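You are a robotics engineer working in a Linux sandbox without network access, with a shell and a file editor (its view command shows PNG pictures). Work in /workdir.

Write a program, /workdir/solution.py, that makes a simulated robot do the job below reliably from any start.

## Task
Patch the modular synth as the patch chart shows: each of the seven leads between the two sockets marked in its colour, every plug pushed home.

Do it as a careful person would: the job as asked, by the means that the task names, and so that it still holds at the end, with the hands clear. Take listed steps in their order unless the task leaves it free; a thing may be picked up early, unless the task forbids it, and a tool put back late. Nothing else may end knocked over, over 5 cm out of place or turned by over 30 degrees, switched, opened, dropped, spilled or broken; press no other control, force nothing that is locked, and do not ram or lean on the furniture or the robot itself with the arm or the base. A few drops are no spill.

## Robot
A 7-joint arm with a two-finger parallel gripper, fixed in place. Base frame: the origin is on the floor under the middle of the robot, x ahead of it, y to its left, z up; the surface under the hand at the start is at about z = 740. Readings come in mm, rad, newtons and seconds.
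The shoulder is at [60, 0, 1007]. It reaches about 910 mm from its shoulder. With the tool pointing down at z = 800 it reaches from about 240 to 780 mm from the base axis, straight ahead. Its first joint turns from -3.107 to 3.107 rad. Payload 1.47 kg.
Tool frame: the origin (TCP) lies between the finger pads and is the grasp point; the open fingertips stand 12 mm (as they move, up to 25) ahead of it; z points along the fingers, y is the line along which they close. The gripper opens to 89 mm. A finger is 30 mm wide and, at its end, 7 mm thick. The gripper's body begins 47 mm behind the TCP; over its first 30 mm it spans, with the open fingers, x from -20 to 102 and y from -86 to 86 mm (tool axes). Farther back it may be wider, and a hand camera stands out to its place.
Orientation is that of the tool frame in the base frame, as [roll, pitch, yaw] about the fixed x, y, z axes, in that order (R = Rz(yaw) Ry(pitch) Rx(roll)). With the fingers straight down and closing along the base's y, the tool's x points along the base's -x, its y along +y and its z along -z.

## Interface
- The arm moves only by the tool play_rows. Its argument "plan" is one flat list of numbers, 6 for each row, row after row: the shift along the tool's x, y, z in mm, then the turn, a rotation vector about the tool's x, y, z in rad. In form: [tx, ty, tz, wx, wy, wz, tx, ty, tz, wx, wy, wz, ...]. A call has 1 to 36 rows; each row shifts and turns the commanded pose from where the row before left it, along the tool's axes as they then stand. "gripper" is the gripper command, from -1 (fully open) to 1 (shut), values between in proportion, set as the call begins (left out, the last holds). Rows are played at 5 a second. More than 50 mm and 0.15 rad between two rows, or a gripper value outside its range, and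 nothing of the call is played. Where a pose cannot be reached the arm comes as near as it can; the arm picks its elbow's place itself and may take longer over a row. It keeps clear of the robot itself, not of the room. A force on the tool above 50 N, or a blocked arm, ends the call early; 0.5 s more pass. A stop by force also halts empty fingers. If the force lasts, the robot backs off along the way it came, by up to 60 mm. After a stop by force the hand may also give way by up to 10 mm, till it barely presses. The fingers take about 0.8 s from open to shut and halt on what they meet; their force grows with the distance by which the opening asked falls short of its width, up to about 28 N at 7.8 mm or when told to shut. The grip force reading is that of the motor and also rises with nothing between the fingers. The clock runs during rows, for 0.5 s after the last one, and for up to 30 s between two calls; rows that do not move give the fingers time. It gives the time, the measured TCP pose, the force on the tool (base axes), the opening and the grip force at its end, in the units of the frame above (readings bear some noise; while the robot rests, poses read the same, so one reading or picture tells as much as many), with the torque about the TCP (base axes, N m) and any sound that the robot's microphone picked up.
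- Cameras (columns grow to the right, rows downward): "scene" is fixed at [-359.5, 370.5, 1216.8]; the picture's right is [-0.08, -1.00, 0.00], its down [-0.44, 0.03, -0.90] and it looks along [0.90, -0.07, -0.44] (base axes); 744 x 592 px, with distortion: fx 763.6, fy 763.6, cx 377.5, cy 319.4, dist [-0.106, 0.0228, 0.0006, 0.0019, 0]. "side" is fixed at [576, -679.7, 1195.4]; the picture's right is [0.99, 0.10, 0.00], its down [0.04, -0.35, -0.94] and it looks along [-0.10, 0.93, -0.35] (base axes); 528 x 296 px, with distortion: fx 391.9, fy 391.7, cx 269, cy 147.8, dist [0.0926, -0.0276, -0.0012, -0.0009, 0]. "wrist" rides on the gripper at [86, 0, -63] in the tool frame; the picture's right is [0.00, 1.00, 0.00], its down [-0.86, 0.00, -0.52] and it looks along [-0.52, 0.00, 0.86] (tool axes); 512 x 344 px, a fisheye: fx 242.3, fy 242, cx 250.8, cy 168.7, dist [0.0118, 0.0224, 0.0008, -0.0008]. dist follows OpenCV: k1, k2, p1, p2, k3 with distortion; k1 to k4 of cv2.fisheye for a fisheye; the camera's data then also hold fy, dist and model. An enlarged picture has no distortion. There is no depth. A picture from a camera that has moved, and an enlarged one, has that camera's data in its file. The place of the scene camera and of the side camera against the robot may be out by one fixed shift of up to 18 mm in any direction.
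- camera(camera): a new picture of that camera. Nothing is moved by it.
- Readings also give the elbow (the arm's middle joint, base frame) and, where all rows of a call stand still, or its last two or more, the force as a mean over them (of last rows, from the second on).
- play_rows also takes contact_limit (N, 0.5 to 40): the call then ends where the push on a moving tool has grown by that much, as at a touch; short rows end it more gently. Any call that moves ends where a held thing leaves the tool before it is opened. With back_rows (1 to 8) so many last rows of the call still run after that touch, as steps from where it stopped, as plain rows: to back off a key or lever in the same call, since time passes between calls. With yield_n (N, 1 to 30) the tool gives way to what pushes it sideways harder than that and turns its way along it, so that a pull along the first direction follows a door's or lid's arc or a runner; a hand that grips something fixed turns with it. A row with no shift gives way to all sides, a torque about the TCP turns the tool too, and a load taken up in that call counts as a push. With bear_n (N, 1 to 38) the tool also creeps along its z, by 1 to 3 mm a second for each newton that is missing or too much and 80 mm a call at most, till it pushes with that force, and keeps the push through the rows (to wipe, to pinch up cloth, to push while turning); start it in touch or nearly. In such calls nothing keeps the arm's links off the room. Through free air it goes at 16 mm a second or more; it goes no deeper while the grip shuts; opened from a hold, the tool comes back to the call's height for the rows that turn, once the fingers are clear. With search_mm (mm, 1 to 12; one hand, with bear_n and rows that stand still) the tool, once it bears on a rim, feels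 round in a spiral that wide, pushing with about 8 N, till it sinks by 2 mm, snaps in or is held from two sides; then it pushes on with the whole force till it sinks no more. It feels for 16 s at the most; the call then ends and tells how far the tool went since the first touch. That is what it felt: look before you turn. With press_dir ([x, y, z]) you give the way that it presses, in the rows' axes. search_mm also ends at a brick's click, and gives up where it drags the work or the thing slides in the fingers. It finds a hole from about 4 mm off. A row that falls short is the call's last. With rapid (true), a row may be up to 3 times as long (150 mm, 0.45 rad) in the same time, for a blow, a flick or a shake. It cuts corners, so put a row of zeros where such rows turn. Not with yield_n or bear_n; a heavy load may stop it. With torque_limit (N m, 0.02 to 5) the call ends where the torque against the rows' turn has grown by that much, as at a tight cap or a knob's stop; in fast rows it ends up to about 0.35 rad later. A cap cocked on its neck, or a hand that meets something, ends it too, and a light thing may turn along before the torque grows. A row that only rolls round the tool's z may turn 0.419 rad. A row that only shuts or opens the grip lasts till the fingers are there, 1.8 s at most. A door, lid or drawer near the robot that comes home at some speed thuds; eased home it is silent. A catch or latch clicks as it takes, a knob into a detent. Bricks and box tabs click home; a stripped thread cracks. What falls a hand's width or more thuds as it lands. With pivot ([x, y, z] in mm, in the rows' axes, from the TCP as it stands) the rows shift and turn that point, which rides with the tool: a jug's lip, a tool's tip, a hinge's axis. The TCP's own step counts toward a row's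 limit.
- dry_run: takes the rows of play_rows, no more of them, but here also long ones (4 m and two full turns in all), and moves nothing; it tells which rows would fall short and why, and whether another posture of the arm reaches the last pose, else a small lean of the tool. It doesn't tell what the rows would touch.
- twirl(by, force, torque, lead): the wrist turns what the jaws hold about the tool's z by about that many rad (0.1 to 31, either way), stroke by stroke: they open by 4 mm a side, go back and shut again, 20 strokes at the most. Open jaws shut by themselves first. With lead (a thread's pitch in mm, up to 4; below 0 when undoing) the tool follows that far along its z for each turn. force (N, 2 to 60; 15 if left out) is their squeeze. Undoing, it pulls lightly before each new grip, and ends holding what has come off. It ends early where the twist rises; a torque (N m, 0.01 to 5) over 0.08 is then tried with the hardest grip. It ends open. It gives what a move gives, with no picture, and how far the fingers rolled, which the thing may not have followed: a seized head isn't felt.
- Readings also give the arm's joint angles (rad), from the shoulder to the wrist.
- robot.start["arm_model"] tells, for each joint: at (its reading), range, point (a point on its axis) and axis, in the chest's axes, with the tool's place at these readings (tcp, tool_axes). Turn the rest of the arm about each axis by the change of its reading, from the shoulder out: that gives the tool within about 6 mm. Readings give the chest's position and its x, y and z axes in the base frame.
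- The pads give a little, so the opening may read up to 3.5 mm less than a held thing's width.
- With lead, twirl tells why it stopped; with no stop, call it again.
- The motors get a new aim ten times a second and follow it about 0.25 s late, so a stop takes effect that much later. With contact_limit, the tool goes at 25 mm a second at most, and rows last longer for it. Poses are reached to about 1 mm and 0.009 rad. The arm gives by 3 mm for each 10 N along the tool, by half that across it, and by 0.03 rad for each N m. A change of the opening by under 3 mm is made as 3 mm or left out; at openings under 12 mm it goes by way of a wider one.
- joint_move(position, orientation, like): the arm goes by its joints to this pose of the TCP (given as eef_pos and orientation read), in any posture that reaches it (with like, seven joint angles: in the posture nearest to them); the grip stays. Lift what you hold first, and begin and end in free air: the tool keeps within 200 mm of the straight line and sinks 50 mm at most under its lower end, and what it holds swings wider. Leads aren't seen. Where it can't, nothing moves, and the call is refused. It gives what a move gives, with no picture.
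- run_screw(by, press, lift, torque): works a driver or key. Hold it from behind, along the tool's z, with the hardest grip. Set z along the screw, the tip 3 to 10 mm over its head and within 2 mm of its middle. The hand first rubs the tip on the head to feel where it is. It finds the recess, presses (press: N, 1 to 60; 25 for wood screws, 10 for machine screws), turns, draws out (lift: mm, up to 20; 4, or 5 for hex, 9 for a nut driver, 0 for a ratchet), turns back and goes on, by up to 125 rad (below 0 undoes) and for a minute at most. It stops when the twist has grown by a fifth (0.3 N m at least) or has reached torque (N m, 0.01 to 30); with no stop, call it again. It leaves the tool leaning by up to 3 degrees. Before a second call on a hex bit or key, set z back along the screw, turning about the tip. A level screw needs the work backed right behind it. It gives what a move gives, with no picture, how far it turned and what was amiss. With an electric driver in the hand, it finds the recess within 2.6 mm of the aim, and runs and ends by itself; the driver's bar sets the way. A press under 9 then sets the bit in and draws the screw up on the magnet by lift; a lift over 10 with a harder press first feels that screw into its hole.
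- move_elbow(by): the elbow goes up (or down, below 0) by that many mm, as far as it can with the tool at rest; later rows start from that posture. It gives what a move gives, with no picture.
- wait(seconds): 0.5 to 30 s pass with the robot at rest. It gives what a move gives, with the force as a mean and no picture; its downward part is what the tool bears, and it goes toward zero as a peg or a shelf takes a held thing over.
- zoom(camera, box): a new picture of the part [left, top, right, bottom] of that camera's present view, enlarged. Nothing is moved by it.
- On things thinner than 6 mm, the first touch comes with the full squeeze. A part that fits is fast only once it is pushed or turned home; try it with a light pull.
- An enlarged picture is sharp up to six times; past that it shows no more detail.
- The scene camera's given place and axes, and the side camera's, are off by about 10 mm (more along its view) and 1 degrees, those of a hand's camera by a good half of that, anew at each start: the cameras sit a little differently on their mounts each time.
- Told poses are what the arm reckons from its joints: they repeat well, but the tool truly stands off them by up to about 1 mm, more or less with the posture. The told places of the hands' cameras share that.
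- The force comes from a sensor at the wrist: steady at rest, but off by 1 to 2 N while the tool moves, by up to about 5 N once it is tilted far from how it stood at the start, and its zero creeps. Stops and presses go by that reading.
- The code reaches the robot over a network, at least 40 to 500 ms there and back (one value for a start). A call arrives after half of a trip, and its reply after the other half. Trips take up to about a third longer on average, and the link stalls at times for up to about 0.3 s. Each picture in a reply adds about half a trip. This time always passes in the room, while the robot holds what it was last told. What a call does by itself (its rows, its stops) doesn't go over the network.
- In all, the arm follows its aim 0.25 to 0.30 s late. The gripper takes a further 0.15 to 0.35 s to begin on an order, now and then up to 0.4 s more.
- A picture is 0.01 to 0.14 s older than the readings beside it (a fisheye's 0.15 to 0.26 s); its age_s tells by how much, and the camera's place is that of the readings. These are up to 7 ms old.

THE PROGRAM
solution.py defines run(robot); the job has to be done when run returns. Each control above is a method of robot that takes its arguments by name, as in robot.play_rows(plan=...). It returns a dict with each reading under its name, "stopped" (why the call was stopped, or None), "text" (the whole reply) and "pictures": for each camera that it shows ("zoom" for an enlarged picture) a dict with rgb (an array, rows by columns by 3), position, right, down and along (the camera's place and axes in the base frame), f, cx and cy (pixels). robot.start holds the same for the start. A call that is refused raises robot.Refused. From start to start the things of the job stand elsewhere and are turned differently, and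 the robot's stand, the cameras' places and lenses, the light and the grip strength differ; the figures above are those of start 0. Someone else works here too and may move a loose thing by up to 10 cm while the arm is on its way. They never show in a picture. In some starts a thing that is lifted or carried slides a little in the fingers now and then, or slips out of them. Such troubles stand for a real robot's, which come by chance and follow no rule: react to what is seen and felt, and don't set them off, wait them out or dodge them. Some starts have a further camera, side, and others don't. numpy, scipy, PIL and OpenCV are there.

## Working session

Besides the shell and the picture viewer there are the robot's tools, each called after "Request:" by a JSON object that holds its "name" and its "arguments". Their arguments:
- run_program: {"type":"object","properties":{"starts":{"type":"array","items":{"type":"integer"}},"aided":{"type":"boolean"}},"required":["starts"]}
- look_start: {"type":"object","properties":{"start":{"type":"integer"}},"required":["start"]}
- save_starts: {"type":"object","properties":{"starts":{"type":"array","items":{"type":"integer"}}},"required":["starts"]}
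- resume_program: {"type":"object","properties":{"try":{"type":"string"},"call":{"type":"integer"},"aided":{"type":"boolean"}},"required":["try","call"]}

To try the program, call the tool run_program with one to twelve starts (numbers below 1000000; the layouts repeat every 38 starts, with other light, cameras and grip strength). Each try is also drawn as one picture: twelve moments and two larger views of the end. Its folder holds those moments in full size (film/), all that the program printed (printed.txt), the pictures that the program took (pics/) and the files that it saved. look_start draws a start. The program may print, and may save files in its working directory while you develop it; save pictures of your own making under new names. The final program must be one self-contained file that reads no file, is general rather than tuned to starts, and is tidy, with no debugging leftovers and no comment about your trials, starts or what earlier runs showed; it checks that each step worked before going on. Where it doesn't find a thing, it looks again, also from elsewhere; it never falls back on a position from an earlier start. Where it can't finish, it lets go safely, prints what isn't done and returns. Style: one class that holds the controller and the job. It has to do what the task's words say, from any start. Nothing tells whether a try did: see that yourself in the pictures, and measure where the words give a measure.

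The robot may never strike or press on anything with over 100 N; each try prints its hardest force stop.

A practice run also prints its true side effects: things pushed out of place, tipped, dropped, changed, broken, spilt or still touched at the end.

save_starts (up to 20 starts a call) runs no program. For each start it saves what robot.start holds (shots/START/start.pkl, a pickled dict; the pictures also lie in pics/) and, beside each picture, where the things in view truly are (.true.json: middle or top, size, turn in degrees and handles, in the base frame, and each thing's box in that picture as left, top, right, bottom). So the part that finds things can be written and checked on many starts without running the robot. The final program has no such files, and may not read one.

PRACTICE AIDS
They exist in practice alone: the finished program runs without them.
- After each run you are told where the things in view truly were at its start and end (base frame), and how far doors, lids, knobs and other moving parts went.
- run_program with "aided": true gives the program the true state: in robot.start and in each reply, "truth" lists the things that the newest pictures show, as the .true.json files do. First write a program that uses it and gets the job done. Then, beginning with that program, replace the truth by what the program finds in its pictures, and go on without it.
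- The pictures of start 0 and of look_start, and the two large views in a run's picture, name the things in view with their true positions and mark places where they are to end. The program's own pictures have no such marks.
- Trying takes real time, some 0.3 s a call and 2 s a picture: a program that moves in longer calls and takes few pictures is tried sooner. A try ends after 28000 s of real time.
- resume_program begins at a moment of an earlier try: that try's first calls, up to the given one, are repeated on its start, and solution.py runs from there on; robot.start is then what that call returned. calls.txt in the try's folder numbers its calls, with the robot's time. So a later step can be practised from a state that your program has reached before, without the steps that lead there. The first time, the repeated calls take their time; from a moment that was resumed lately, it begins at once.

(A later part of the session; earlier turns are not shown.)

```bash
cd /workdir && grep -v '^   \[' runs/056_start12/log.txt | grep -v 'fit_rims' | cut -c1-220 | awk '/plugs_near white/{f=1} f' | head -90
```

```text
> plugs_near white [329.56 124.73 745.5 ]
! plugs_near Failed: no pose to look from
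> plugs_near white [ 476.59 -322.34  798.5 ]
< fit_plug [Plug([ 491.69 -322.1   795.53],[0.98 0.03 0.19]),0.83]
< fit_plug [Plug([ 491.2  -298.79  786.95],[ 0.9  -0.06 -0.42]),0.80]
< fit_plug [Plug([ 365.57 -315.68  791.18],[-0.97  0.08  0.24]),0.70]
< plugs_near [[Plug([ 491.69 -322.1   795.53],[0.98 0.03 0.19]),[V,V]],[Plug([ 491.2  -298.79  786.95],[ 0.9  -0.06 -0.42]),[V,V]]]
< locate [[Plug([ 491.69 -322.1   795.53],[0.98 0.03 0.19]),[V,V]],[Plug([ 491.2  -298.79  786.95],[ 0.9  -0.06 -0.42]),[V,V]]]
> tug white [ 456.38 -323.35  788.64]
> release
> locate white
> plugs_near white [ 235.17 -243.04  740.  ]
< plugs_near []
> survey [[0,-120],[-290,-10],[290,-10]]
> plugs_near white [330.54 123.55 745.5 ]
< fit_plug [Plug([375.78 123.99 744.58],[ 0.26 -0.97  0.  ]),1.00]
< fit_plug [Plug([375.84 124.31 745.32],[ 0.26 -0.97 -0.  ]),1.00]
< fit_plug [Plug([333.37 112.82 745.43],[ 0.26 -0.97 -0.01]),1.00]
< fit_plug [Plug([333.39 112.84 745.49],[ 0.26 -0.97 -0.01]),1.00]
< plugs_near [[Plug([375.84 124.31 745.32],[ 0.26 -0.97 -0.  ]),[V,V]],[Plug([333.39 112.84 745.49],[ 0.26 -0.97 -0.01]),[V,V]]]
< locate [[Plug([375.84 124.31 745.32],[ 0.26 -0.97 -0.  ]),[V,V]],[Plug([333.39 112.84 745.49],[ 0.26 -0.97 -0.01]),[V,V]]]
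> draw_near [[Plug([375.84 124.31 745.32],[ 0.26 -0.97 -0.  ]),Grip(89,1,27,0)],[Plug([375.84 124.31 745.32],[ 0.26 -0.97 -0.  ]),Grip(89,-1,27,0)],[Plug([375.84 124.31 745.32],[ 0.26 -0.97 -0.  ]),Grip(75,-1,20,0)],[Plu
< draw_near [Plug([375.84 124.31 745.32],[ 0.26 -0.97 -0.  ]),Grip(89,1,27,0)]
> grasp white Plug([375.84 124.31 745.32],[ 0.26 -0.97 -0.  ]) Grip(89,1,27,0)
> seen_anew white Plug([375.84 124.31 745.32],[ 0.26 -0.97 -0.  ]) 1.00
< fit_plug [Plug([376.24 124.43 746.5 ],[ 0.26 -0.97  0.  ]),1.00]
< seen_anew Plug([376.24 124.43 746.5 ],[ 0.26 -0.97  0.  ])
> seen_anew white Plug([376.24 124.43 746.5 ],[ 0.26 -0.97  0.  ]) 2.00
< fit_plug [Plug([376.   124.68 745.98],[ 0.26 -0.96 -0.01]),0.71]
< seen_anew Plug([376.   124.68 745.98],[ 0.26 -0.96 -0.01])
> close_on white Plug([376.24 124.43 746.5 ],[ 0.26 -0.97  0.  ]) F([372.97 136.48 766.58]) Grip(89,1,27,0)
> spread
> lay_out [269.88  21.52 740.2 ] [ 253.21 -278.01  740.2 ] M
> hoist
> lay_down white
> handy_spots white
< handy_spots [Plug([ 288.58 -182.33  745.7 ],[-0.17 -0.98  0.  ]),Plug([ 289.7  -162.36  745.7 ],[-0.17 -0.98  0.  ]),Plug([ 288.58 -182.33  745.7 ],[ 0.17 -0.98  0.  ]),Plug([ 289.7  -162.36  745.7 ],[ 0.17 -0.98  0.  
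> first_passable [[F([ 290.75 -170.07  811.56]),F([ 290.75 -170.07  791.56])],[F([ 291.86 -150.11  811.56]),F([ 291.86 -150.11  791.56])],[F([ 286.42 -170.07  811.56]),F([ 286.42 -170.07  791.56])],[F([ 287.53 -150.11  8
< first_passable 0
> release
> locate white
> plugs_near white [ 290.67 -170.51  745.7 ]
< fit_plug [Plug([ 285.04 -181.61  744.28],[ 0.14 -0.99 -0.01]),1.00]
< fit_plug [Plug([ 285.39 -181.61  745.32],[ 0.14 -0.99 -0.  ]),1.00]
< fit_plug [Plug([ 378.38 -147.69  776.26],[ 0.03  0.3  -0.95]),0.61]
< fit_plug [Plug([ 378.94 -104.16  790.61],[-0.77  0.33 -0.55]),0.67]
< plugs_near [[Plug([ 285.39 -181.61  745.32],[ 0.14 -0.99 -0.  ]),[V,V]]]
< locate [[Plug([ 285.39 -181.61  745.32],[ 0.14 -0.99 -0.  ]),[V,V]]]
> draw_near [[Plug([ 285.39 -181.61  745.32],[ 0.14 -0.99 -0.  ]),Grip(75,-1,28,0)],[Plug([ 285.39 -181.61  745.32],[ 0.14 -0.99 -0.  ]),Grip(79,-1,28,0)],[Plug([ 285.39 -181.61  745.32],[ 0.14 -0.99 -0.  ]),Grip(75,-1,2
< draw_near [Plug([ 285.39 -181.61  745.32],[ 0.14 -0.99 -0.  ]),Grip(75,-1,28,0)]
> grasp white Plug([ 285.39 -181.61  745.32],[ 0.14 -0.99 -0.  ]) Grip(75,-1,28,0)
> seen_anew white Plug([ 285.39 -181.61  745.32],[ 0.14 -0.99 -0.  ]) 1.00
< fit_plug [Plug([ 286.23 -181.93  746.81],[ 0.14 -0.99  0.02]),0.89]
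< seen_anew Plug([ 286.23 -181.93  746.81],[ 0.14 -0.99  0.02])
> seen_anew white Plug([ 286.23 -181.93  746.81],[ 0.14 -0.99  0.02]) 2.00
< fit_plug [Plug([ 285.77 -179.98  747.96],[ 0.13 -0.98  0.15]),0.76]
< seen_anew Plug([ 285.77 -179.98  747.96],[ 0.13 -0.98  0.15])
> close_on white Plug([ 286.23 -181.93  746.81],[ 0.14 -0.99  0.02]) F([ 283.39 -161.82  769.38]) Grip(75,-1,28,0)
> bring white
> check_held [2.00,1.00,0.12]
< check_held True held Plug([-13.1   -0.09  26.81],[-0.96 -0.04  0.27])
> entry Plug([-13.1   -0.09  26.81],[-0.96 -0.04  0.27]) [0,8] -0.45
< entry [1.34,-0.06,[-0.8 -0.2  0.   2.4 -0.2  1.1 -0.6]..[-1.7  0.6  0.   2.7 -1.5 -1.3 -0.2]]
> lay_out [ 228.46 -350.4   740.2 ] [ 384.34 -270.29  793.2 ] M
> hoist
< bring [[0,8],-0.06]
> set_in white [0,8] -0.06
> check_held [1.50,0.70,0.08]
< check_held True held Plug([-12.     0.08  25.86],[-0.96 -0.03  0.27])
> find_socket [0,8]
< find_socket [ 383.86 -270.13  793.2 ]
> check_held [1.00,0.70,0.08]
< check_held True held Plug([-11.96   0.01  25.94],[-0.96 -0.03  0.27])
> check_held [0.70,0.70,0.05]
< check_held True held Plug([-12.09  -0.1   25.59],[-0.97 -0.03  0.25])
> check_held [0.70,0.70,0.05]
< check_held True held Plug([-12.46   0.57  25.25],[-0.97 -0.01  0.23])
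< set_in [ 383.86 -270.13  793.2 ]
> push_home [0,8] [ 383.86 -270.13  793.2 ] -0.06
> take_by_neck [ 383.86 -270.13  793.2 ] -0.06 26.00
< push_home True
> withdraw
> plug_in white
> cord_across white
> check_synth []
< check_synth V
> take white
> locate white
> plugs_near white [ 267.43 -330.37  753.45]
< fit_plug [Plug([ 318.16 -345.59  743.67],[-0.94 -0.13 -0.3 ]),1.00]
```

```bash
cd /workdir && grep -n 'Failed\|> tug\|> spread\|^CK' runs/056_start1/log.txt | cut -c1-200; echo; grep -n 'no pose to look' runs/056_start12/log.txt; n=$(grep -n 'no pose to look' runs/056_start12/log.txt | head -1 | cut -d: -f1); sed -n "$((n-40)),$((n+14))p" runs/056_start12/log.txt | cut -c1-260
```

```text
53:CK 35 prepared
262:CK 140 red
319:> spread
541:CK 286 purple
601:! close_on Failed: the fingers did not close on the green plug's barrel
602:! grasp Failed: the fingers did not close on the green plug's barrel
605:! take Failed: the fingers did not close on the green plug's barrel
606:! plug_in Failed: the fingers did not close on the green plug's barrel
674:! close_on Failed: the fingers did not close on the green plug's barrel
675:! grasp Failed: the fingers did not close on the green plug's barrel
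678:! take Failed: the fingers did not close on the green plug's barrel
679:! plug_in Failed: the fingers did not close on the green plug's barrel
752:! close_on Failed: the fingers did not close on the green plug's barrel
753:! grasp Failed: the fingers did not close on the green plug's barrel
756:! take Failed: the fingers did not close on the green plug's barrel
757:! plug_in Failed: the fingers did not close on the green plug's barrel
826:! close_on Failed: the fingers did not close on the green plug's barrel
827:! grasp Failed: the fingers did not close on the green plug's barrel
830:! take Failed: the fingers did not close on the green plug's barrel
831:! plug_in Failed: the fingers did not close on the green plug's barrel
878:> tug green [415.98 564.03 746.2 ]
1095:CK 548 green
1153:> spread
1415:CK 714 white

1049:! plugs_near Failed: no pose to look from
   [531 t=837.8] play_rows 3 {'gripper': 0.42} p=[398.6, -240.9, 819.4] F=[-0.5, -2.4, 3.4] w=25.9 q=[-1.4, 0.8, 0.1, 2.5, -1.4, -1.2, -0.1]   
   [532 t=839.1] play_rows 3  p=[411.8, -239.9, 846.1] F=[-0.7, -2.4, 3.2] w=25.9 q=[-1.4, 0.8, 0.1, 2.5, -1.4, -1.2, -0.1]   
   [533 t=840.4] play_rows 3  p=[413.2, -240.2, 845.1] F=[-0.6, -2.3, 3.1] w=25.9 q=[-1.4, 0.8, 0.1, 2.5, -1.3, -1.2, -0.1]   
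   [534 t=842.0] play_rows 2 {'gripper': 1.0} p=[413.3, -240.4, 845.1] F=[-0.3, -2.8, 3.1] w=7.0 q=[-1.4, 0.8, 0.1, 2.5, -1.3, -1.2, -0.1]   
   [535 t=843.9] play_rows 6 {'bear_n': 14, 'yield_n': 5.32} p=[413.5, -240.2, 843.0] F=[-1.7, -2.2, 14.1] w=7.0 q=[-1.4, 0.8, 0.1, 2.5, -1.3, -1.2, -0.1]   
   [536 t=845.8] play_rows 6 {'bear_n': 22, 'yield_n': 5.32} p=[413.6, -240.2, 841.7] F=[-1.6, -1.8, 21.1] w=7.0 q=[-1.4, 0.8, 0.1, 2.5, -1.3, -1.3, -0.2]   
   [537 t=847.7] play_rows 6 {'bear_n': 30, 'yield_n': 5.32} p=[413.4, -240.1, 836.6] F=[-2.8, -1.4, 28.7] w=6.7 q=[-1.4, 0.8, 0.1, 2.5, -1.3, -1.3, -0.2] snap  
   [538 t=849.5] play_rows 6 {'bear_n': 30, 'yield_n': 5.32} p=[413.2, -240.1, 836.2] F=[-2.8, -1.7, 28.8] w=7.0 q=[-1.4, 0.8, 0.1, 2.5, -1.3, -1.3, -0.2]   
   [539 t=850.8] play_rows 3  p=[413.4, -240.1, 836.4] F=[-1.8, -2.1, 15.6] w=7.0 q=[-1.4, 0.8, 0.1, 2.5, -1.3, -1.3, -0.2]   
   [540 t=852.1] play_rows 3  p=[413.5, -240.1, 836.4] F=[-1.0, -2.2, 8.3] w=7.0 q=[-1.4, 0.8, 0.1, 2.5, -1.3, -1.3, -0.2]   
   [541 t=853.4] play_rows 3  p=[413.6, -240.1, 836.5] F=[-0.2, -2.3, 3.5] w=6.7 q=[-1.4, 0.8, 0.1, 2.5, -1.3, -1.3, -0.2]   
   [542 t=855.1] play_rows 3 {'gripper': 0.42} p=[413.6, -240.4, 837.3] F=[-0.8, -2.9, 3.3] w=25.9 q=[-1.4, 0.8, 0.1, 2.5, -1.3, -1.2, -0.2]   
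< push_home True
> withdraw
   [543 t=856.0] play_rows 1  p=[373.2, -244.6, 849.5] F=[-0.6, -2.4, 3.3] w=25.9 q=[-1.4, 0.7, 0.1, 2.5, -1.5, -1.3, -0.1]   
   [544 t=857.9] joint_move 0  p=[308.3, -253.1, 879.2] F=[-0.1, -1.7, 2.1] w=25.9 q=[-1.2, 0.1, -0.2, 2.5, -2.1, -0.8, 0.7]   
CK 544 green
> plug_in white
> cord_across white
> check_synth []
   [545 t=864.7] joint_move 0  p=[361.3, -131.6, 1008.9] F=[0.4, -0.9, 1.0] w=25.9 q=[-2.0, -0.7, 1.0, 2.2, -2.3, -1.3, 2.2]   
   [546 t=865.5] play_rows 1  p=[361.3, -131.8, 1009.3] F=[0.6, -0.9, 0.7] w=25.9 q=[-2.0, -0.7, 1.0, 2.2, -2.3, -1.3, 2.2]   
   [547] zoom {'camera': 'wrist', 'box': [105, 9, 405, 219]}
< check_synth V
> plan_lead white
> entry Plug([-13.5   0.   28.5],[-0.97  0.    0.26]) [0,9] 0.00
< entry [0.43,-0.06,[-0.9 -0.1  0.   2.4 -0.2  1.1 -0.7]..[-1.7  0.6  0.   2.5 -1.6 -1.3 -0. ]]
> entry Plug([-13.5   0.   28.5],[-0.97  0.    0.26]) [0,8] -0.45
< entry [1.36,-0.06,[-0.7 -0.1  0.   2.3 -0.2  1.1 -0.6]..[-1.7  0.6  0.1  2.7 -1.6 -1.3 -0.1]]
> entry Plug([-13.5   0.   28.5],[-0.97  0.    0.26]) [0,8] 0.45
< entry [0.47,0.47,[-0.9 -0.1  0.   2.4 -0.3  1.  -1.1]..[-2.   0.4  0.6  2.3  1.   1.3 -2.6]]
> entry Plug([-13.5   0.   28.5],[-0.97  0.    0.26]) [0,8] 0.00
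< entry [0.88,0.12,[-0.8 -0.2  0.   2.4 -0.2  1.1 -0.8]..[-1.7  0.7  0.   2.4 -1.8 -1.3  0.1]]
> entry Plug([-13.5   0.   28.5],[-0.97  0.    0.26]) [0,9] -0.45
< entry [0.78,-0.23,[-0.8 -0.1  0.   2.4 -0.2  1.1 -0.5]..[-1.7  0.6  0.1  2.8 -1.3 -1.3 -0.2]]
> entry Plug([-13.5   0.   28.5],[-0.97  0.    0.26]) [0,9] 0.45
< entry [0.40,0.47,[-0.9 -0.   0.   2.3 -0.3  1.  -1.2]..[-2.   0.5  0.5  2.2  1.   1.4 -2.5]]
> take white
> locate white
> plugs_near white [329.56 124.73 745.5 ]
! plugs_near Failed: no pose to look from
> plugs_near white [ 476.59 -322.34  798.5 ]
   [548 t=885.2] joint_move 0  p=[396.6, -213.5, 1007.5] F=[0.3, -1.7, 2.3] w=25.9 q=[-1.3, -0.8, 0.5, 2.9, -1.4, -0.3, 1.3]   
   [549 t=887.4] joint_move 0  p=[428.3, -284.0, 1004.7] F=[0.7, -0.9, 0.5] w=25.9 q=[-0.7, -0.2, 0.1, 2.3, -0.1, 0.8, 0.4]   
   [550 t=888.5] joint_move 0  p=[432.9, -294.1, 1005.1] F=[0.8, -0.9, 0.7] w=25.9 q=[-0.7, -0.2, 0.0, 2.2, 0.0, 0.9, 0.2]   
   [551 t=890.1] play_rows 4 {'gripper': 0.51} p=[432.7, -294.2, 1005.1] F=[0.7, -0.9, 0.8] w=22.1 q=[-0.7, -0.2, 0.0, 2.2, 0.0, 0.9, 0.2]   
   [552 t=891.0] play_rows 1  p=[432.7, -294.1, 1005.1] F=[0.7, -0.6, 0.6] w=22.1 q=[-0.7, -0.2, 0.0, 2.2, 0.0, 0.9, 0.2]   
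   [553] zoom {'camera': 'wrist', 'box': [143, 36, 368, 194]}
   [554 t=893.5] joint_move 0  p=[501.5, -345.3, 989.4] F=[0.9, -0.4, 0.1] w=22.1 q=[-0.6, 0.5, -0.0, 1.3, -0.0, 1.6, -0.8]   
   [555 t=894.4] play_rows 1  p=[501.2, -345.2, 989.4] F=[1.1, -0.4, -0.1] w=22.1 q=[-0.6, 0.5, -0.0, 1.3, -0.0, 1.6, -0.8]   
   [556] zoom {'camera': 'wrist', 'box': [142, 35, 368, 193]}
< fit_plug [Plug([ 491.69 -322.1   795.53],[0.98 0.03 0.19]),0.83]
< fit_plug [Plug([ 491.2  -298.79  786.95],[ 0.9  -0.06 -0.42]),0.80]
< fit_plug [Plug([ 365.57 -315.68  791.18],[-0.97  0.08  0.24]),0.70]
< plugs_near [[Plug([ 491.69 -322.1   795.53],[0.98 0.03 0.19]),[V,V]],[Plug([ 491.2  -298.79  786.95],[ 0.9  -0.06 -0.42]),[V,V]]]
```

```bash
cd /workdir && for f in runs/0[3-5]*/log.txt; do awk -v F=$f '/^> tug/{t=1} t&&/gripper.: 1.0/{match($0,/w=[0-9.]+/); print F, substr($0,RSTART,RLENGTH); t=0}' $f; done | tail -40; sed -n 545,606p runs/056_start1/log.txt | grep -v '^   \[' | cut -c1-250; sed -n 878,935p runs/056_start1/log.txt | cut -c1-220
```

```text
runs/043_start17/log.txt w=2.6
runs/043_start17/log.txt w=3.3
runs/043_start17/log.txt w=2.6
runs/043_start17/log.txt w=3.3
runs/043_start17/log.txt w=2.6
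runs/043_start17/log.txt w=2.6
runs/043_start17/log.txt w=10.9
runs/043_start17/log.txt w=5.6
runs/043_start17/log.txt w=2.6
runs/043_start17/log.txt w=10.9
runs/043_start17/log.txt w=3.3
runs/043_start17/log.txt w=2.6
runs/043_start17/log.txt w=2.6
runs/043_start17/log.txt w=6.3
runs/043_start17/log.txt w=2.6
runs/043_start17/log.txt w=2.6
runs/043_start17/log.txt w=6.9
runs/043_start17/log.txt w=10.9
runs/043_start17/log.txt w=5.9
runs/043_start17/log.txt w=3.3
runs/043_start17/log.txt w=2.6
runs/043_start17/log.txt w=5.6
runs/043_start17/log.txt w=2.6
runs/043_start17/log.txt w=2.6
runs/043_start17/log.txt w=2.6
runs/043_start17/log.txt w=2.6
runs/043_start17/log.txt w=2.6
runs/043_start17/log.txt w=3.3
runs/043_start17/log.txt w=2.6
runs/043_start24/log.txt w=2.7
runs/043_start24/log.txt w=0.9
runs/043_start24/log.txt w=0.0
runs/043_start24/log.txt w=3.2
runs/044_start23/log.txt w=2.9
runs/044_start23/log.txt w=2.4
runs/044_start23/log.txt w=3.1
runs/044_start23/log.txt w=10.0
runs/044_start23/log.txt w=2.9
runs/056_start1/log.txt w=3.0
runs/056_start12/log.txt w=0.0
< check_synth V
> plan_lead green
> entry Plug([-13.5   0.   28.5],[-0.97  0.    0.26]) [1,7] 0.00
< entry [0.16,0.78,[ 0.4  0.5 -0.   1.5 -0.1  1.4 -0.3]..[ 0.1  0.7 -0.   2.3 -0.7 -1.2  0.1]]
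> entry Plug([-13.5   0.   28.5],[-0.97  0.    0.26]) [0,4] -0.45
< entry [0.22,0.26,[0.6 0.3 0.  1.8 0.1 1.3 0.3]..[ 1.1  0.6 -0.1  2.5  0.7 -1.3  0.1]]
> entry Plug([-13.5   0.   28.5],[-0.97  0.    0.26]) [0,4] 0.45
< entry [0.41,1.30,[ 0.6  0.3 -0.   1.8 -0.2  1.2 -0.7]..[ 0.   0.8 -0.   2.  -1.4 -1.3  0.3]]
> entry Plug([-13.5   0.   28.5],[-0.97  0.    0.26]) [0,4] 0.00
< entry [0.13,0.78,[ 0.6  0.3 -0.   1.8 -0.1  1.3 -0.2]..[ 0.   0.6  0.3  2.6 -0.4 -1.3 -0.2]]
> entry Plug([-13.5   0.   28.5],[-0.97  0.    0.26]) [1,7] -0.45
< entry [0.19,0.26,[0.4 0.5 0.  1.5 0.  1.4 0.2]..[ 0.6  0.7 -0.   2.4  0.4 -1.2 -0. ]]
> entry Plug([-13.5   0.   28.5],[-0.97  0.    0.26]) [1,7] 0.45
< entry [0.44,1.13,[ 0.4  0.6 -0.   1.4 -0.2  1.3 -0.7]..[ 0.   0.9 -0.1  1.8 -1.3 -1.3  0.5]]
> take green
> locate green
> plugs_near green [473.47 583.47 745.5 ]
< fit_plug [Plug([450.99 551.08 744.42],[0.98 0.19 0.01]),1.00]
< fit_plug [Plug([451.15 550.75 745.38],[0.98 0.19 0.  ]),1.00]
< fit_plug [Plug([450.78 564.11 743.73],[ 1.   -0.02 -0.01]),1.00]
< fit_plug [Plug([450.97 563.6  745.16],[ 1.   -0.02  0.  ]),1.00]
< plugs_near [[Plug([451.15 550.75 745.38],[0.98 0.19 0.  ]),[V,V]],[Plug([450.97 563.6  745.16],[ 1.   -0.02  0.  ]),[V,V]]]
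< locate [[Plug([451.15 550.75 745.38],[0.98 0.19 0.  ]),[V,V]],[Plug([450.97 563.6  745.16],[ 1.   -0.02  0.  ]),[V,V]]]
> draw_near [[Plug([450.97 563.6  745.16],[ 1.   -0.02  0.  ]),Grip(75,-1,27,-8)],[Plug([450.97 563.6  745.16],[ 1.   -0.02  0.  ]),Grip(75,1,27,-8)],[Plug([451.15 550.75 745.38],[0.98 0.19 0.  ]),Grip(75,-1,27,8)],[Plug([451.15 550.75 745.38],[0.98 
< draw_near [Plug([450.97 563.6  745.16],[ 1.   -0.02  0.  ]),Grip(75,-1,27,-8)]
> grasp green Plug([450.97 563.6  745.16],[ 1.   -0.02  0.  ]) Grip(75,-1,27,-8)
> seen_anew green Plug([450.97 563.6  745.16],[ 1.   -0.02  0.  ]) 1.00
< fit_plug [Plug([450.73 563.5  747.3 ],[ 1.   -0.01  0.08]),0.84]
< seen_anew Plug([450.73 563.5  747.3 ],[ 1.   -0.01  0.08])
> seen_anew green Plug([450.73 563.5  747.3 ],[ 1.   -0.01  0.08]) 2.00
< fit_plug [Plug([449.01 563.79 748.32],[0.98 0.03 0.22]),0.68]
< seen_anew Plug([449.01 563.79 747.3 ],[ 1.   -0.01  0.08])
> close_on green Plug([450.73 563.5  747.3 ],[ 1.   -0.01  0.08]) F([430.62 566.95 771.84]) Grip(75,-1,27,-8)
! close_on Failed: the fingers did not close on the green plug's barrel
! grasp Failed: the fingers did not close on the green plug's barrel
! take Failed: the fingers did not close on the green plug's barrel
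! plug_in Failed: the fingers did not close on the green plug's barrel
> tug green [415.98 564.03 746.2 ]
   [421 t=694.4] joint_move 0  p=[417.0, 562.6, 969.9] F=[0.0, -0.2, 0.5] w=22.0 q=[1.0, 0.8, -0.0, 0.9, 0.0, 1.5, 1.8]   
   [422 t=695.4] play_rows 1  p=[417.2, 562.8, 969.2] F=[0.1, -0.3, 0.2] w=22.0 q=[1.0, 0.8, -0.0, 0.9, 0.0, 1.5, 1.8]   
   [423] zoom {'camera': 'wrist', 'box': [128, 30, 368, 198]}
   [424 t=700.1] joint_move 0  p=[381.7, 524.1, 962.7] F=[-0.1, -0.4, 0.4] w=22.0 q=[1.0, 0.3, 0.1, 1.7, -0.1, 0.8, -0.7]   
   [425 t=701.1] play_rows 1  p=[381.7, 524.2, 962.7] F=[0.2, -0.4, 0.4] w=22.0 q=[1.0, 0.3, 0.1, 1.7, -0.1, 0.9, -0.7]   
   [426] zoom {'camera': 'wrist', 'box': [129, 29, 369, 198]}
   [427 t=704.0] joint_move 0  p=[348.2, 478.6, 940.6] F=[0.3, 0.1, 0.5] w=22.0 q=[1.0, 0.1, 0.0, 2.3, -0.2, 0.3, -1.7]   
   [428 t=705.0] play_rows 1  p=[348.4, 478.9, 940.7] F=[0.1, -0.1, 0.3] w=22.0 q=[1.0, 0.1, 0.0, 2.3, -0.2, 0.3, -1.7]   
   [429] zoom {'camera': 'wrist', 'box': [128, 29, 368, 197]}
   [430 t=708.5] joint_move 0  p=[392.4, 564.2, 836.3] F=[0.2, -0.1, 0.4] w=22.0 q=[1.0, 0.8, -0.0, 1.3, 0.0, 1.1, -2.1]   
   [431 t=710.2] play_rows 4  p=[393.6, 563.2, 778.1] F=[0.1, -0.3, 0.3] w=22.0 q=[1.0, 0.9, -0.0, 1.3, 0.0, 1.0, -2.1]   
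   [432 t=712.8] play_rows 9 {'contact_limit': 3.0} p=[393.6, 563.3, 766.7] F=[0.7, 0.0, 2.0] w=22.0 q=[1.0, 0.9, -0.0, 1.3, -0.0, 0.9, -2.1]   
   [433 t=714.4] play_rows 2 {'gripper': 1.0} p=[393.5, 562.9, 766.0] F=[0.4, -0.2, 0.8] w=3.0 q=[1.0, 0.9, -0.0, 1.3, -0.0, 0.9, -2.1]   
   [434 t=729.1] joint_move 0  p=[393.4, 562.7, 946.5] F=[0.4, -0.5, 0.0] w=3.0 q=[1.0, 0.7, 0.0, 1.0, -0.0, 1.4, -2.1]   
   [435 t=730.5] joint_move 0  p=[393.3, 562.7, 1007.1] F=[0.1, -0.3, -0.2] w=3.0 q=[1.0, 0.7, 0.0, 0.9, -0.0, 1.5, -2.1]   
   [436 t=732.8] joint_move 0  p=[318.3, 346.9, 1007.2] F=[0.3, -0.4, -0.1] w=3.0 q=[0.9, -0.1, 0.0, 2.1, 0.0, 1.2, -2.2]   
   [437 t=742.6] play_rows 5 {'contact_limit': 4} p=[318.1, 347.4, 783.1] F=[-0.2, -0.1, 0.3] w=3.0 q=[0.9, 0.2, -0.0, 2.4, 0.0, 0.5, -2.2]   
> release
   [438 t=744.6] play_rows 3 {'gripper': 0.51} p=[318.2, 347.5, 783.4] F=[0.1, 0.0, 0.4] w=22.4 q=[0.9, 0.2, -0.0, 2.4, 0.0, 0.5, -2.2]   
   [439 t=746.1] play_rows 3  p=[317.5, 347.6, 853.7] F=[0.3, 0.0, 0.0] w=22.4 q=[0.9, 0.0, 0.0, 2.3, -0.0, 0.8, -2.2]   
   [440] zoom {'camera': 'scene', 'box': [195, 192, 521, 453]}
   [441] zoom {'camera': 'scene', 'box': [195, 192, 521, 453]}
> locate green
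> plugs_near green [318.2  347.79 740.  ]
   [442 t=748.6] joint_move 0  p=[317.8, 347.5, 953.7] F=[0.0, -0.4, 0.2] w=22.4 q=[0.9, -0.1, 0.0, 2.2, -0.0, 1.0, -2.2]   
   [443 t=749.6] play_rows 1  p=[317.8, 347.9, 953.1] F=[0.3, -0.2, 0.5] w=22.4 q=[0.9, -0.1, 0.0, 2.2, -0.0, 1.0, -2.2]   
   [444] zoom {'camera': 'wrist', 'box': [137, 35, 360, 191]}
   [445 t=752.7] joint_move 0  p=[347.2, 371.3, 930.5] F=[0.1, -0.2, 0.5] w=22.4 q=[0.9, 0.2, 0.0, 1.9, 0.0, 1.3, -1.2]   
   [446 t=753.8] play_rows 1  p=[347.0, 371.4, 930.8] F=[0.1, -0.1, 0.3] w=22.4 q=[0.9, 0.2, 0.0, 1.9, 0.0, 1.3, -1.2]   
   [447] zoom {'camera': 'wrist', 'box': [138, 35, 360, 191]}
< fit_plug [Plug([298.91 426.19 746.18],[ 0.18  0.98 -0.03]),1.00]
< fit_plug [Plug([298.89 426.11 745.58],[ 0.18  0.98 -0.03]),1.00]
< fit_plug [Plug([371.9  344.57 749.28],[ 1.   -0.02  0.02]),1.00]
< plugs_near [[Plug([298.89 426.11 745.58],[ 0.18  0.98 -0.03]),[V,V]],[Plug([371.9  344.57 749.28],[ 1.   -0.02  0.02]),[V,V]]]
< locate [[Plug([298.89 426.11 745.58],[ 0.18  0.98 -0.03]),[V,V]],[Plug([371.9  344.57 749.28],[ 1.   -0.02  0.02]),[V,V]]]
> draw_near [[Plug([371.9  344.57 749.28],[ 1.   -0.02  0.02]),Grip(75,-1,28,15)],[Plug([371.9  344.57 749.28],[ 1.   -0.02  0.02]),Grip(68,-1,28,15)],[Plug([371.9  344.57 749.28],[ 1.   -0.02  0.02]),Grip(79,-1,28,15)],
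   [448 t=758.3] joint_move 0  p=[338.3, 324.7, 823.6] F=[0.2, -0.2, -0.1] w=22.4 q=[0.8, -0.0, -0.0, 2.7, -0.5, 0.1, -1.8]   
< draw_near [Plug([371.9  344.57 749.28],[ 1.   -0.02  0.02]),Grip(75,-1,28,15)]
> grasp green Plug([371.9  344.57 749.28],[ 1.   -0.02  0.02]) Grip(75,-1,28,15)
   [449 t=759.3] play_rows 1  p=[338.3, 325.1, 823.4] F=[0.5, -0.4, 0.1] w=22.4 q=[0.8, -0.0, -0.0, 2.7, -0.5, 0.1, -1.8]   
> seen_anew green Plug([371.9  344.57 749.28],[ 1.   -0.02  0.02]) 1.00
   [450] zoom {'camera': 'wrist', 'box': [191, 128, 302, 205]}
< fit_plug [Plug([372.16 346.02 749.57],[ 1.   -0.02  0.03]),0.89]
< seen_anew Plug([372.16 346.02 749.57],[ 1.   -0.02  0.03])
   [451 t=761.4] play_rows 3  p=[350.2, 337.0, 787.7] F=[0.1, 0.0, 0.5] w=22.4 q=[0.9, 0.2, -0.1, 2.6, -0.8, -0.0, -1.5]   
   [452 t=762.7] play_rows 2  p=[350.4, 338.2, 777.3] F=[0.3, -0.6, 0.7] w=22.4 q=[1.0, 0.2, -0.2, 2.6, -0.9, -0.0, -1.4]   
> seen_anew green Plug([372.16 346.02 749.57],[ 1.   -0.02  0.03]) 2.00
   [453] zoom {'camera': 'wrist', 'box': [177, 164, 316, 261]}
< fit_plug [Plug([370.63 345.9  751.4 ],[ 0.98 -0.08  0.2 ]),0.71]
< seen_anew Plug([370.63 345.9  751.4 ],[ 0.98 -0.08  0.2 ])
   [454 t=765.1] play_rows 5 {'contact_limit': 3.0} p=[351.1, 339.9, 771.5] F=[0.2, -0.6, 0.3] w=22.4 q=[1.0, 0.2, -0.3, 2.6, -1.0, -0.1, -1.4]   
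> close_on green Plug([372.16 346.02 749.57],[ 1.   -0.02  0.03]) F([351.15 340.37 771.88]) Grip(75,-1,28,15)
   [455 t=766.8] play_rows 2 {'gripper': 1.0} p=[351.2, 339.8, 771.7] F=[0.1, -0.4, 0.4] w=10.3 q=[1.0, 0.2, -0.3, 2.6, -1.0, -0.1, -1.4]   
> bring green
   [456 t=769.8] play_rows 2 {'contact_limit': 10} p=[343.7, 334.3, 825.0] F=[0.0, -0.4, 0.0] w=10.3 q=[0.8, 0.0, 0.1, 2.7, -0.5, 0.1, -1.8]   
> check_held [2.00,1.00,0.12]
   [457] zoom {'camera': 'wrist', 'box': [207, 198, 282, 250]}
```

```bash
cd /workdir && for n in 601 674 752 826; do sed -n "$((n-12)),$((n))p" runs/056_start1/log.txt | cut -c1-170; echo; done; ls runs/056_start1/*.jpg
```

```text
< fit_plug [Plug([450.73 563.5  747.3 ],[ 1.   -0.01  0.08]),0.84]
< seen_anew Plug([450.73 563.5  747.3 ],[ 1.   -0.01  0.08])
   [304 t=518.3] play_rows 3  p=[431.3, 567.2, 788.4] F=[0.5, 0.3, 0.2] w=22.0 q=[1.1, 0.9, -0.1, 1.2, -0.3, 1.0, -1.9]   
   [305 t=519.5] play_rows 2  p=[429.7, 566.7, 778.0] F=[0.0, -0.5, -0.2] w=22.0 q=[1.1, 0.9, -0.1, 1.2, -0.3, 1.0, -1.9]   
> seen_anew green Plug([450.73 563.5  747.3 ],[ 1.   -0.01  0.08]) 2.00
   [306] zoom {'camera': 'wrist', 'box': [178, 160, 317, 257]}
< fit_plug [Plug([449.01 563.79 748.32],[0.98 0.03 0.22]),0.68]
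< seen_anew Plug([449.01 563.79 747.3 ],[ 1.   -0.01  0.08])
   [307 t=522.3] play_rows 8 {'contact_limit': 3.0} p=[430.5, 567.6, 773.8] F=[0.0, 0.0, 0.7] w=22.0 q=[1.1, 0.9, -0.1, 1.2, -0.3, 1.0, -1.9]  stopped in row 7: the force
   [308 t=523.3] play_rows 1  p=[430.3, 567.3, 775.0] F=[0.4, 0.0, -0.2] w=22.0 q=[1.1, 0.9, -0.1, 1.2, -0.3, 1.0, -1.9]   
> close_on green Plug([450.73 563.5  747.3 ],[ 1.   -0.01  0.08]) F([430.62 566.95 771.84]) Grip(75,-1,27,-8)
   [309 t=525.7] play_rows 2 {'gripper': 1.0} p=[430.2, 567.4, 775.2] F=[0.2, 0.5, 3.3] w=0.0 q=[1.1, 0.9, -0.1, 1.2, -0.3, 1.0, -1.9]   
! close_on Failed: the fingers did not close on the green plug's barrel

< fit_plug [Plug([451.5  549.85 746.53],[0.98 0.18 0.09]),0.79]
< seen_anew Plug([451.5  549.85 746.53],[0.98 0.18 0.09])
   [333 t=561.6] play_rows 3  p=[430.7, 543.8, 788.0] F=[0.2, -0.1, 0.1] w=22.0 q=[1.0, 0.7, -0.1, 1.7, -0.2, 0.4, -2.1]   
   [334 t=562.9] play_rows 2  p=[431.7, 542.2, 777.9] F=[0.2, -0.3, 0.1] w=22.0 q=[1.0, 0.7, -0.1, 1.7, -0.2, 0.4, -2.1]   
> seen_anew green Plug([451.5  549.85 746.53],[0.98 0.18 0.09]) 2.00
   [335] zoom {'camera': 'wrist', 'box': [175, 158, 313, 255]}
< fit_plug [Plug([451.96 549.98 746.35],[0.96 0.15 0.25]),0.71]
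< seen_anew Plug([451.96 549.98 746.53],[0.98 0.18 0.09])
   [336 t=565.8] play_rows 8 {'contact_limit': 3.0} p=[431.7, 542.6, 772.9] F=[0.2, -0.3, 0.4] w=22.0 q=[1.0, 0.7, -0.1, 1.7, -0.2, 0.4, -2.1]  stopped in row 7: the forc
   [337 t=566.8] play_rows 1  p=[431.5, 542.8, 774.2] F=[-0.1, -0.3, 0.3] w=22.0 q=[1.0, 0.7, -0.1, 1.7, -0.2, 0.4, -2.1]   
> close_on green Plug([451.5  549.85 746.53],[0.98 0.18 0.09]) F([431.36 542.82 771.87]) Grip(75,-1,28,8)
   [338 t=568.6] play_rows 2 {'gripper': 1.0} p=[431.8, 542.7, 774.9] F=[-0.3, -0.2, 2.3] w=0.0 q=[1.0, 0.7, -0.1, 1.7, -0.2, 0.4, -2.1]   
! close_on Failed: the fingers did not close on the green plug's barrel

< fit_plug [Plug([449.87 550.62 744.37],[0.98 0.19 0.08]),0.71]
< seen_anew Plug([449.87 550.62 744.37],[0.98 0.19 0.08])
   [365 t=610.1] play_rows 3  p=[430.0, 544.4, 787.8] F=[0.0, -0.2, 0.3] w=22.0 q=[1.1, 0.7, -0.1, 1.7, -0.1, 0.4, 1.0]   
   [366 t=611.3] play_rows 2  p=[429.5, 543.9, 778.3] F=[0.2, -0.5, 0.2] w=22.0 q=[1.1, 0.7, -0.1, 1.7, -0.1, 0.4, 1.0]   
> seen_anew green Plug([449.87 550.62 744.37],[0.98 0.19 0.08]) 2.00
   [367] zoom {'camera': 'wrist', 'box': [179, 162, 314, 256]}
< fit_plug [Plug([451.96 551.11 746.02],[0.98 0.19 0.03]),1.00]
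< seen_anew Plug([451.96 551.11 746.02],[0.98 0.19 0.03])
   [368 t=614.4] play_rows 8 {'contact_limit': 3.0} p=[429.6, 544.5, 772.5] F=[-0.2, -0.6, 0.4] w=22.0 q=[1.1, 0.7, -0.1, 1.7, -0.1, 0.4, 1.0]  stopped in row 8: the forc
   [369 t=615.4] play_rows 1  p=[429.7, 544.8, 773.6] F=[0.1, -0.6, 0.1] w=22.0 q=[1.1, 0.7, -0.1, 1.7, -0.1, 0.4, 1.0]   
> close_on green Plug([449.87 550.62 744.37],[0.98 0.19 0.08]) F([430.77 543.62 771.82]) Grip(75,1,27,8)
   [370 t=617.2] play_rows 2 {'gripper': 1.0} p=[429.4, 544.1, 774.3] F=[0.3, -0.3, 2.0] w=0.0 q=[1.1, 0.7, -0.1, 1.7, -0.2, 0.4, 1.0]   
! close_on Failed: the fingers did not close on the green plug's barrel

< fit_plug [Plug([452.06 552.07 746.05],[0.98 0.21 0.02]),0.89]
< seen_anew Plug([452.06 552.07 746.05],[0.98 0.21 0.02])
   [395 t=653.9] play_rows 3  p=[432.9, 545.0, 787.1] F=[0.2, -0.3, 0.5] w=22.0 q=[1.1, 0.7, -0.1, 1.7, -0.1, 0.5, -2.3]   
   [396 t=655.1] play_rows 2  p=[432.8, 544.7, 777.5] F=[0.0, -0.3, 0.1] w=22.0 q=[1.1, 0.7, -0.1, 1.7, -0.1, 0.4, -2.3]   
> seen_anew green Plug([452.06 552.07 746.05],[0.98 0.21 0.02]) 2.00
   [397] zoom {'camera': 'wrist', 'box': [174, 160, 312, 257]}
< fit_plug [Plug([451.58 552.46 746.14],[0.98 0.22 0.02]),0.84]
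< seen_anew Plug([451.58 552.46 746.14],[0.98 0.22 0.02])
   [398 t=657.7] play_rows 8 {'contact_limit': 3.0} p=[432.8, 544.9, 773.2] F=[0.2, -0.5, 1.3] w=22.0 q=[1.1, 0.7, -0.1, 1.7, -0.1, 0.4, -2.3]  stopped in row 6: the forc
   [399 t=658.8] play_rows 1  p=[433.1, 544.9, 774.4] F=[0.1, -0.4, 0.4] w=22.0 q=[1.1, 0.7, -0.1, 1.7, -0.1, 0.4, -2.3]   
> close_on green Plug([452.06 552.07 746.05],[0.98 0.21 0.02]) F([432.83 544.5  771.64]) Grip(75,-1,28,8)
   [400 t=660.6] play_rows 2 {'gripper': 1.0} p=[432.8, 544.9, 775.2] F=[0.1, -0.4, 2.5] w=0.0 q=[1.1, 0.7, -0.1, 1.7, -0.1, 0.4, -2.3]   
! close_on Failed: the fingers did not close on the green plug's barrel

runs/056_start1/d_0176_release.jpg
runs/056_start1/d_0314_release.jpg
runs/056_start1/d_0315_let_go.jpg
runs/056_start1/d_0343_release.jpg
runs/056_start1/d_0344_let_go.jpg
runs/056_start1/d_0375_release.jpg
runs/056_start1/d_0376_let_go.jpg
runs/056_start1/d_0405_release.jpg
runs/056_start1/d_0406_let_go.jpg
runs/056_start1/d_0440_release.jpg
runs/056_start1/d_0441_tug.jpg
runs/056_start1/d_0586_release.jpg
runs/056_start1/d_0666_release.jpg
runs/056_start1/n_0310_f_grasp.jpg
runs/056_start1/n_0311_w_grasp.jpg
runs/056_start1/n_0339_f_grasp.jpg
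runs/056_start1/n_0340_w_grasp.jpg
runs/056_start1/n_0371_f_grasp.jpg
runs/056_start1/n_0372_w_grasp.jpg
runs/056_start1/n_0401_f_grasp.jpg
runs/056_start1/n_0402_w_grasp.jpg
```

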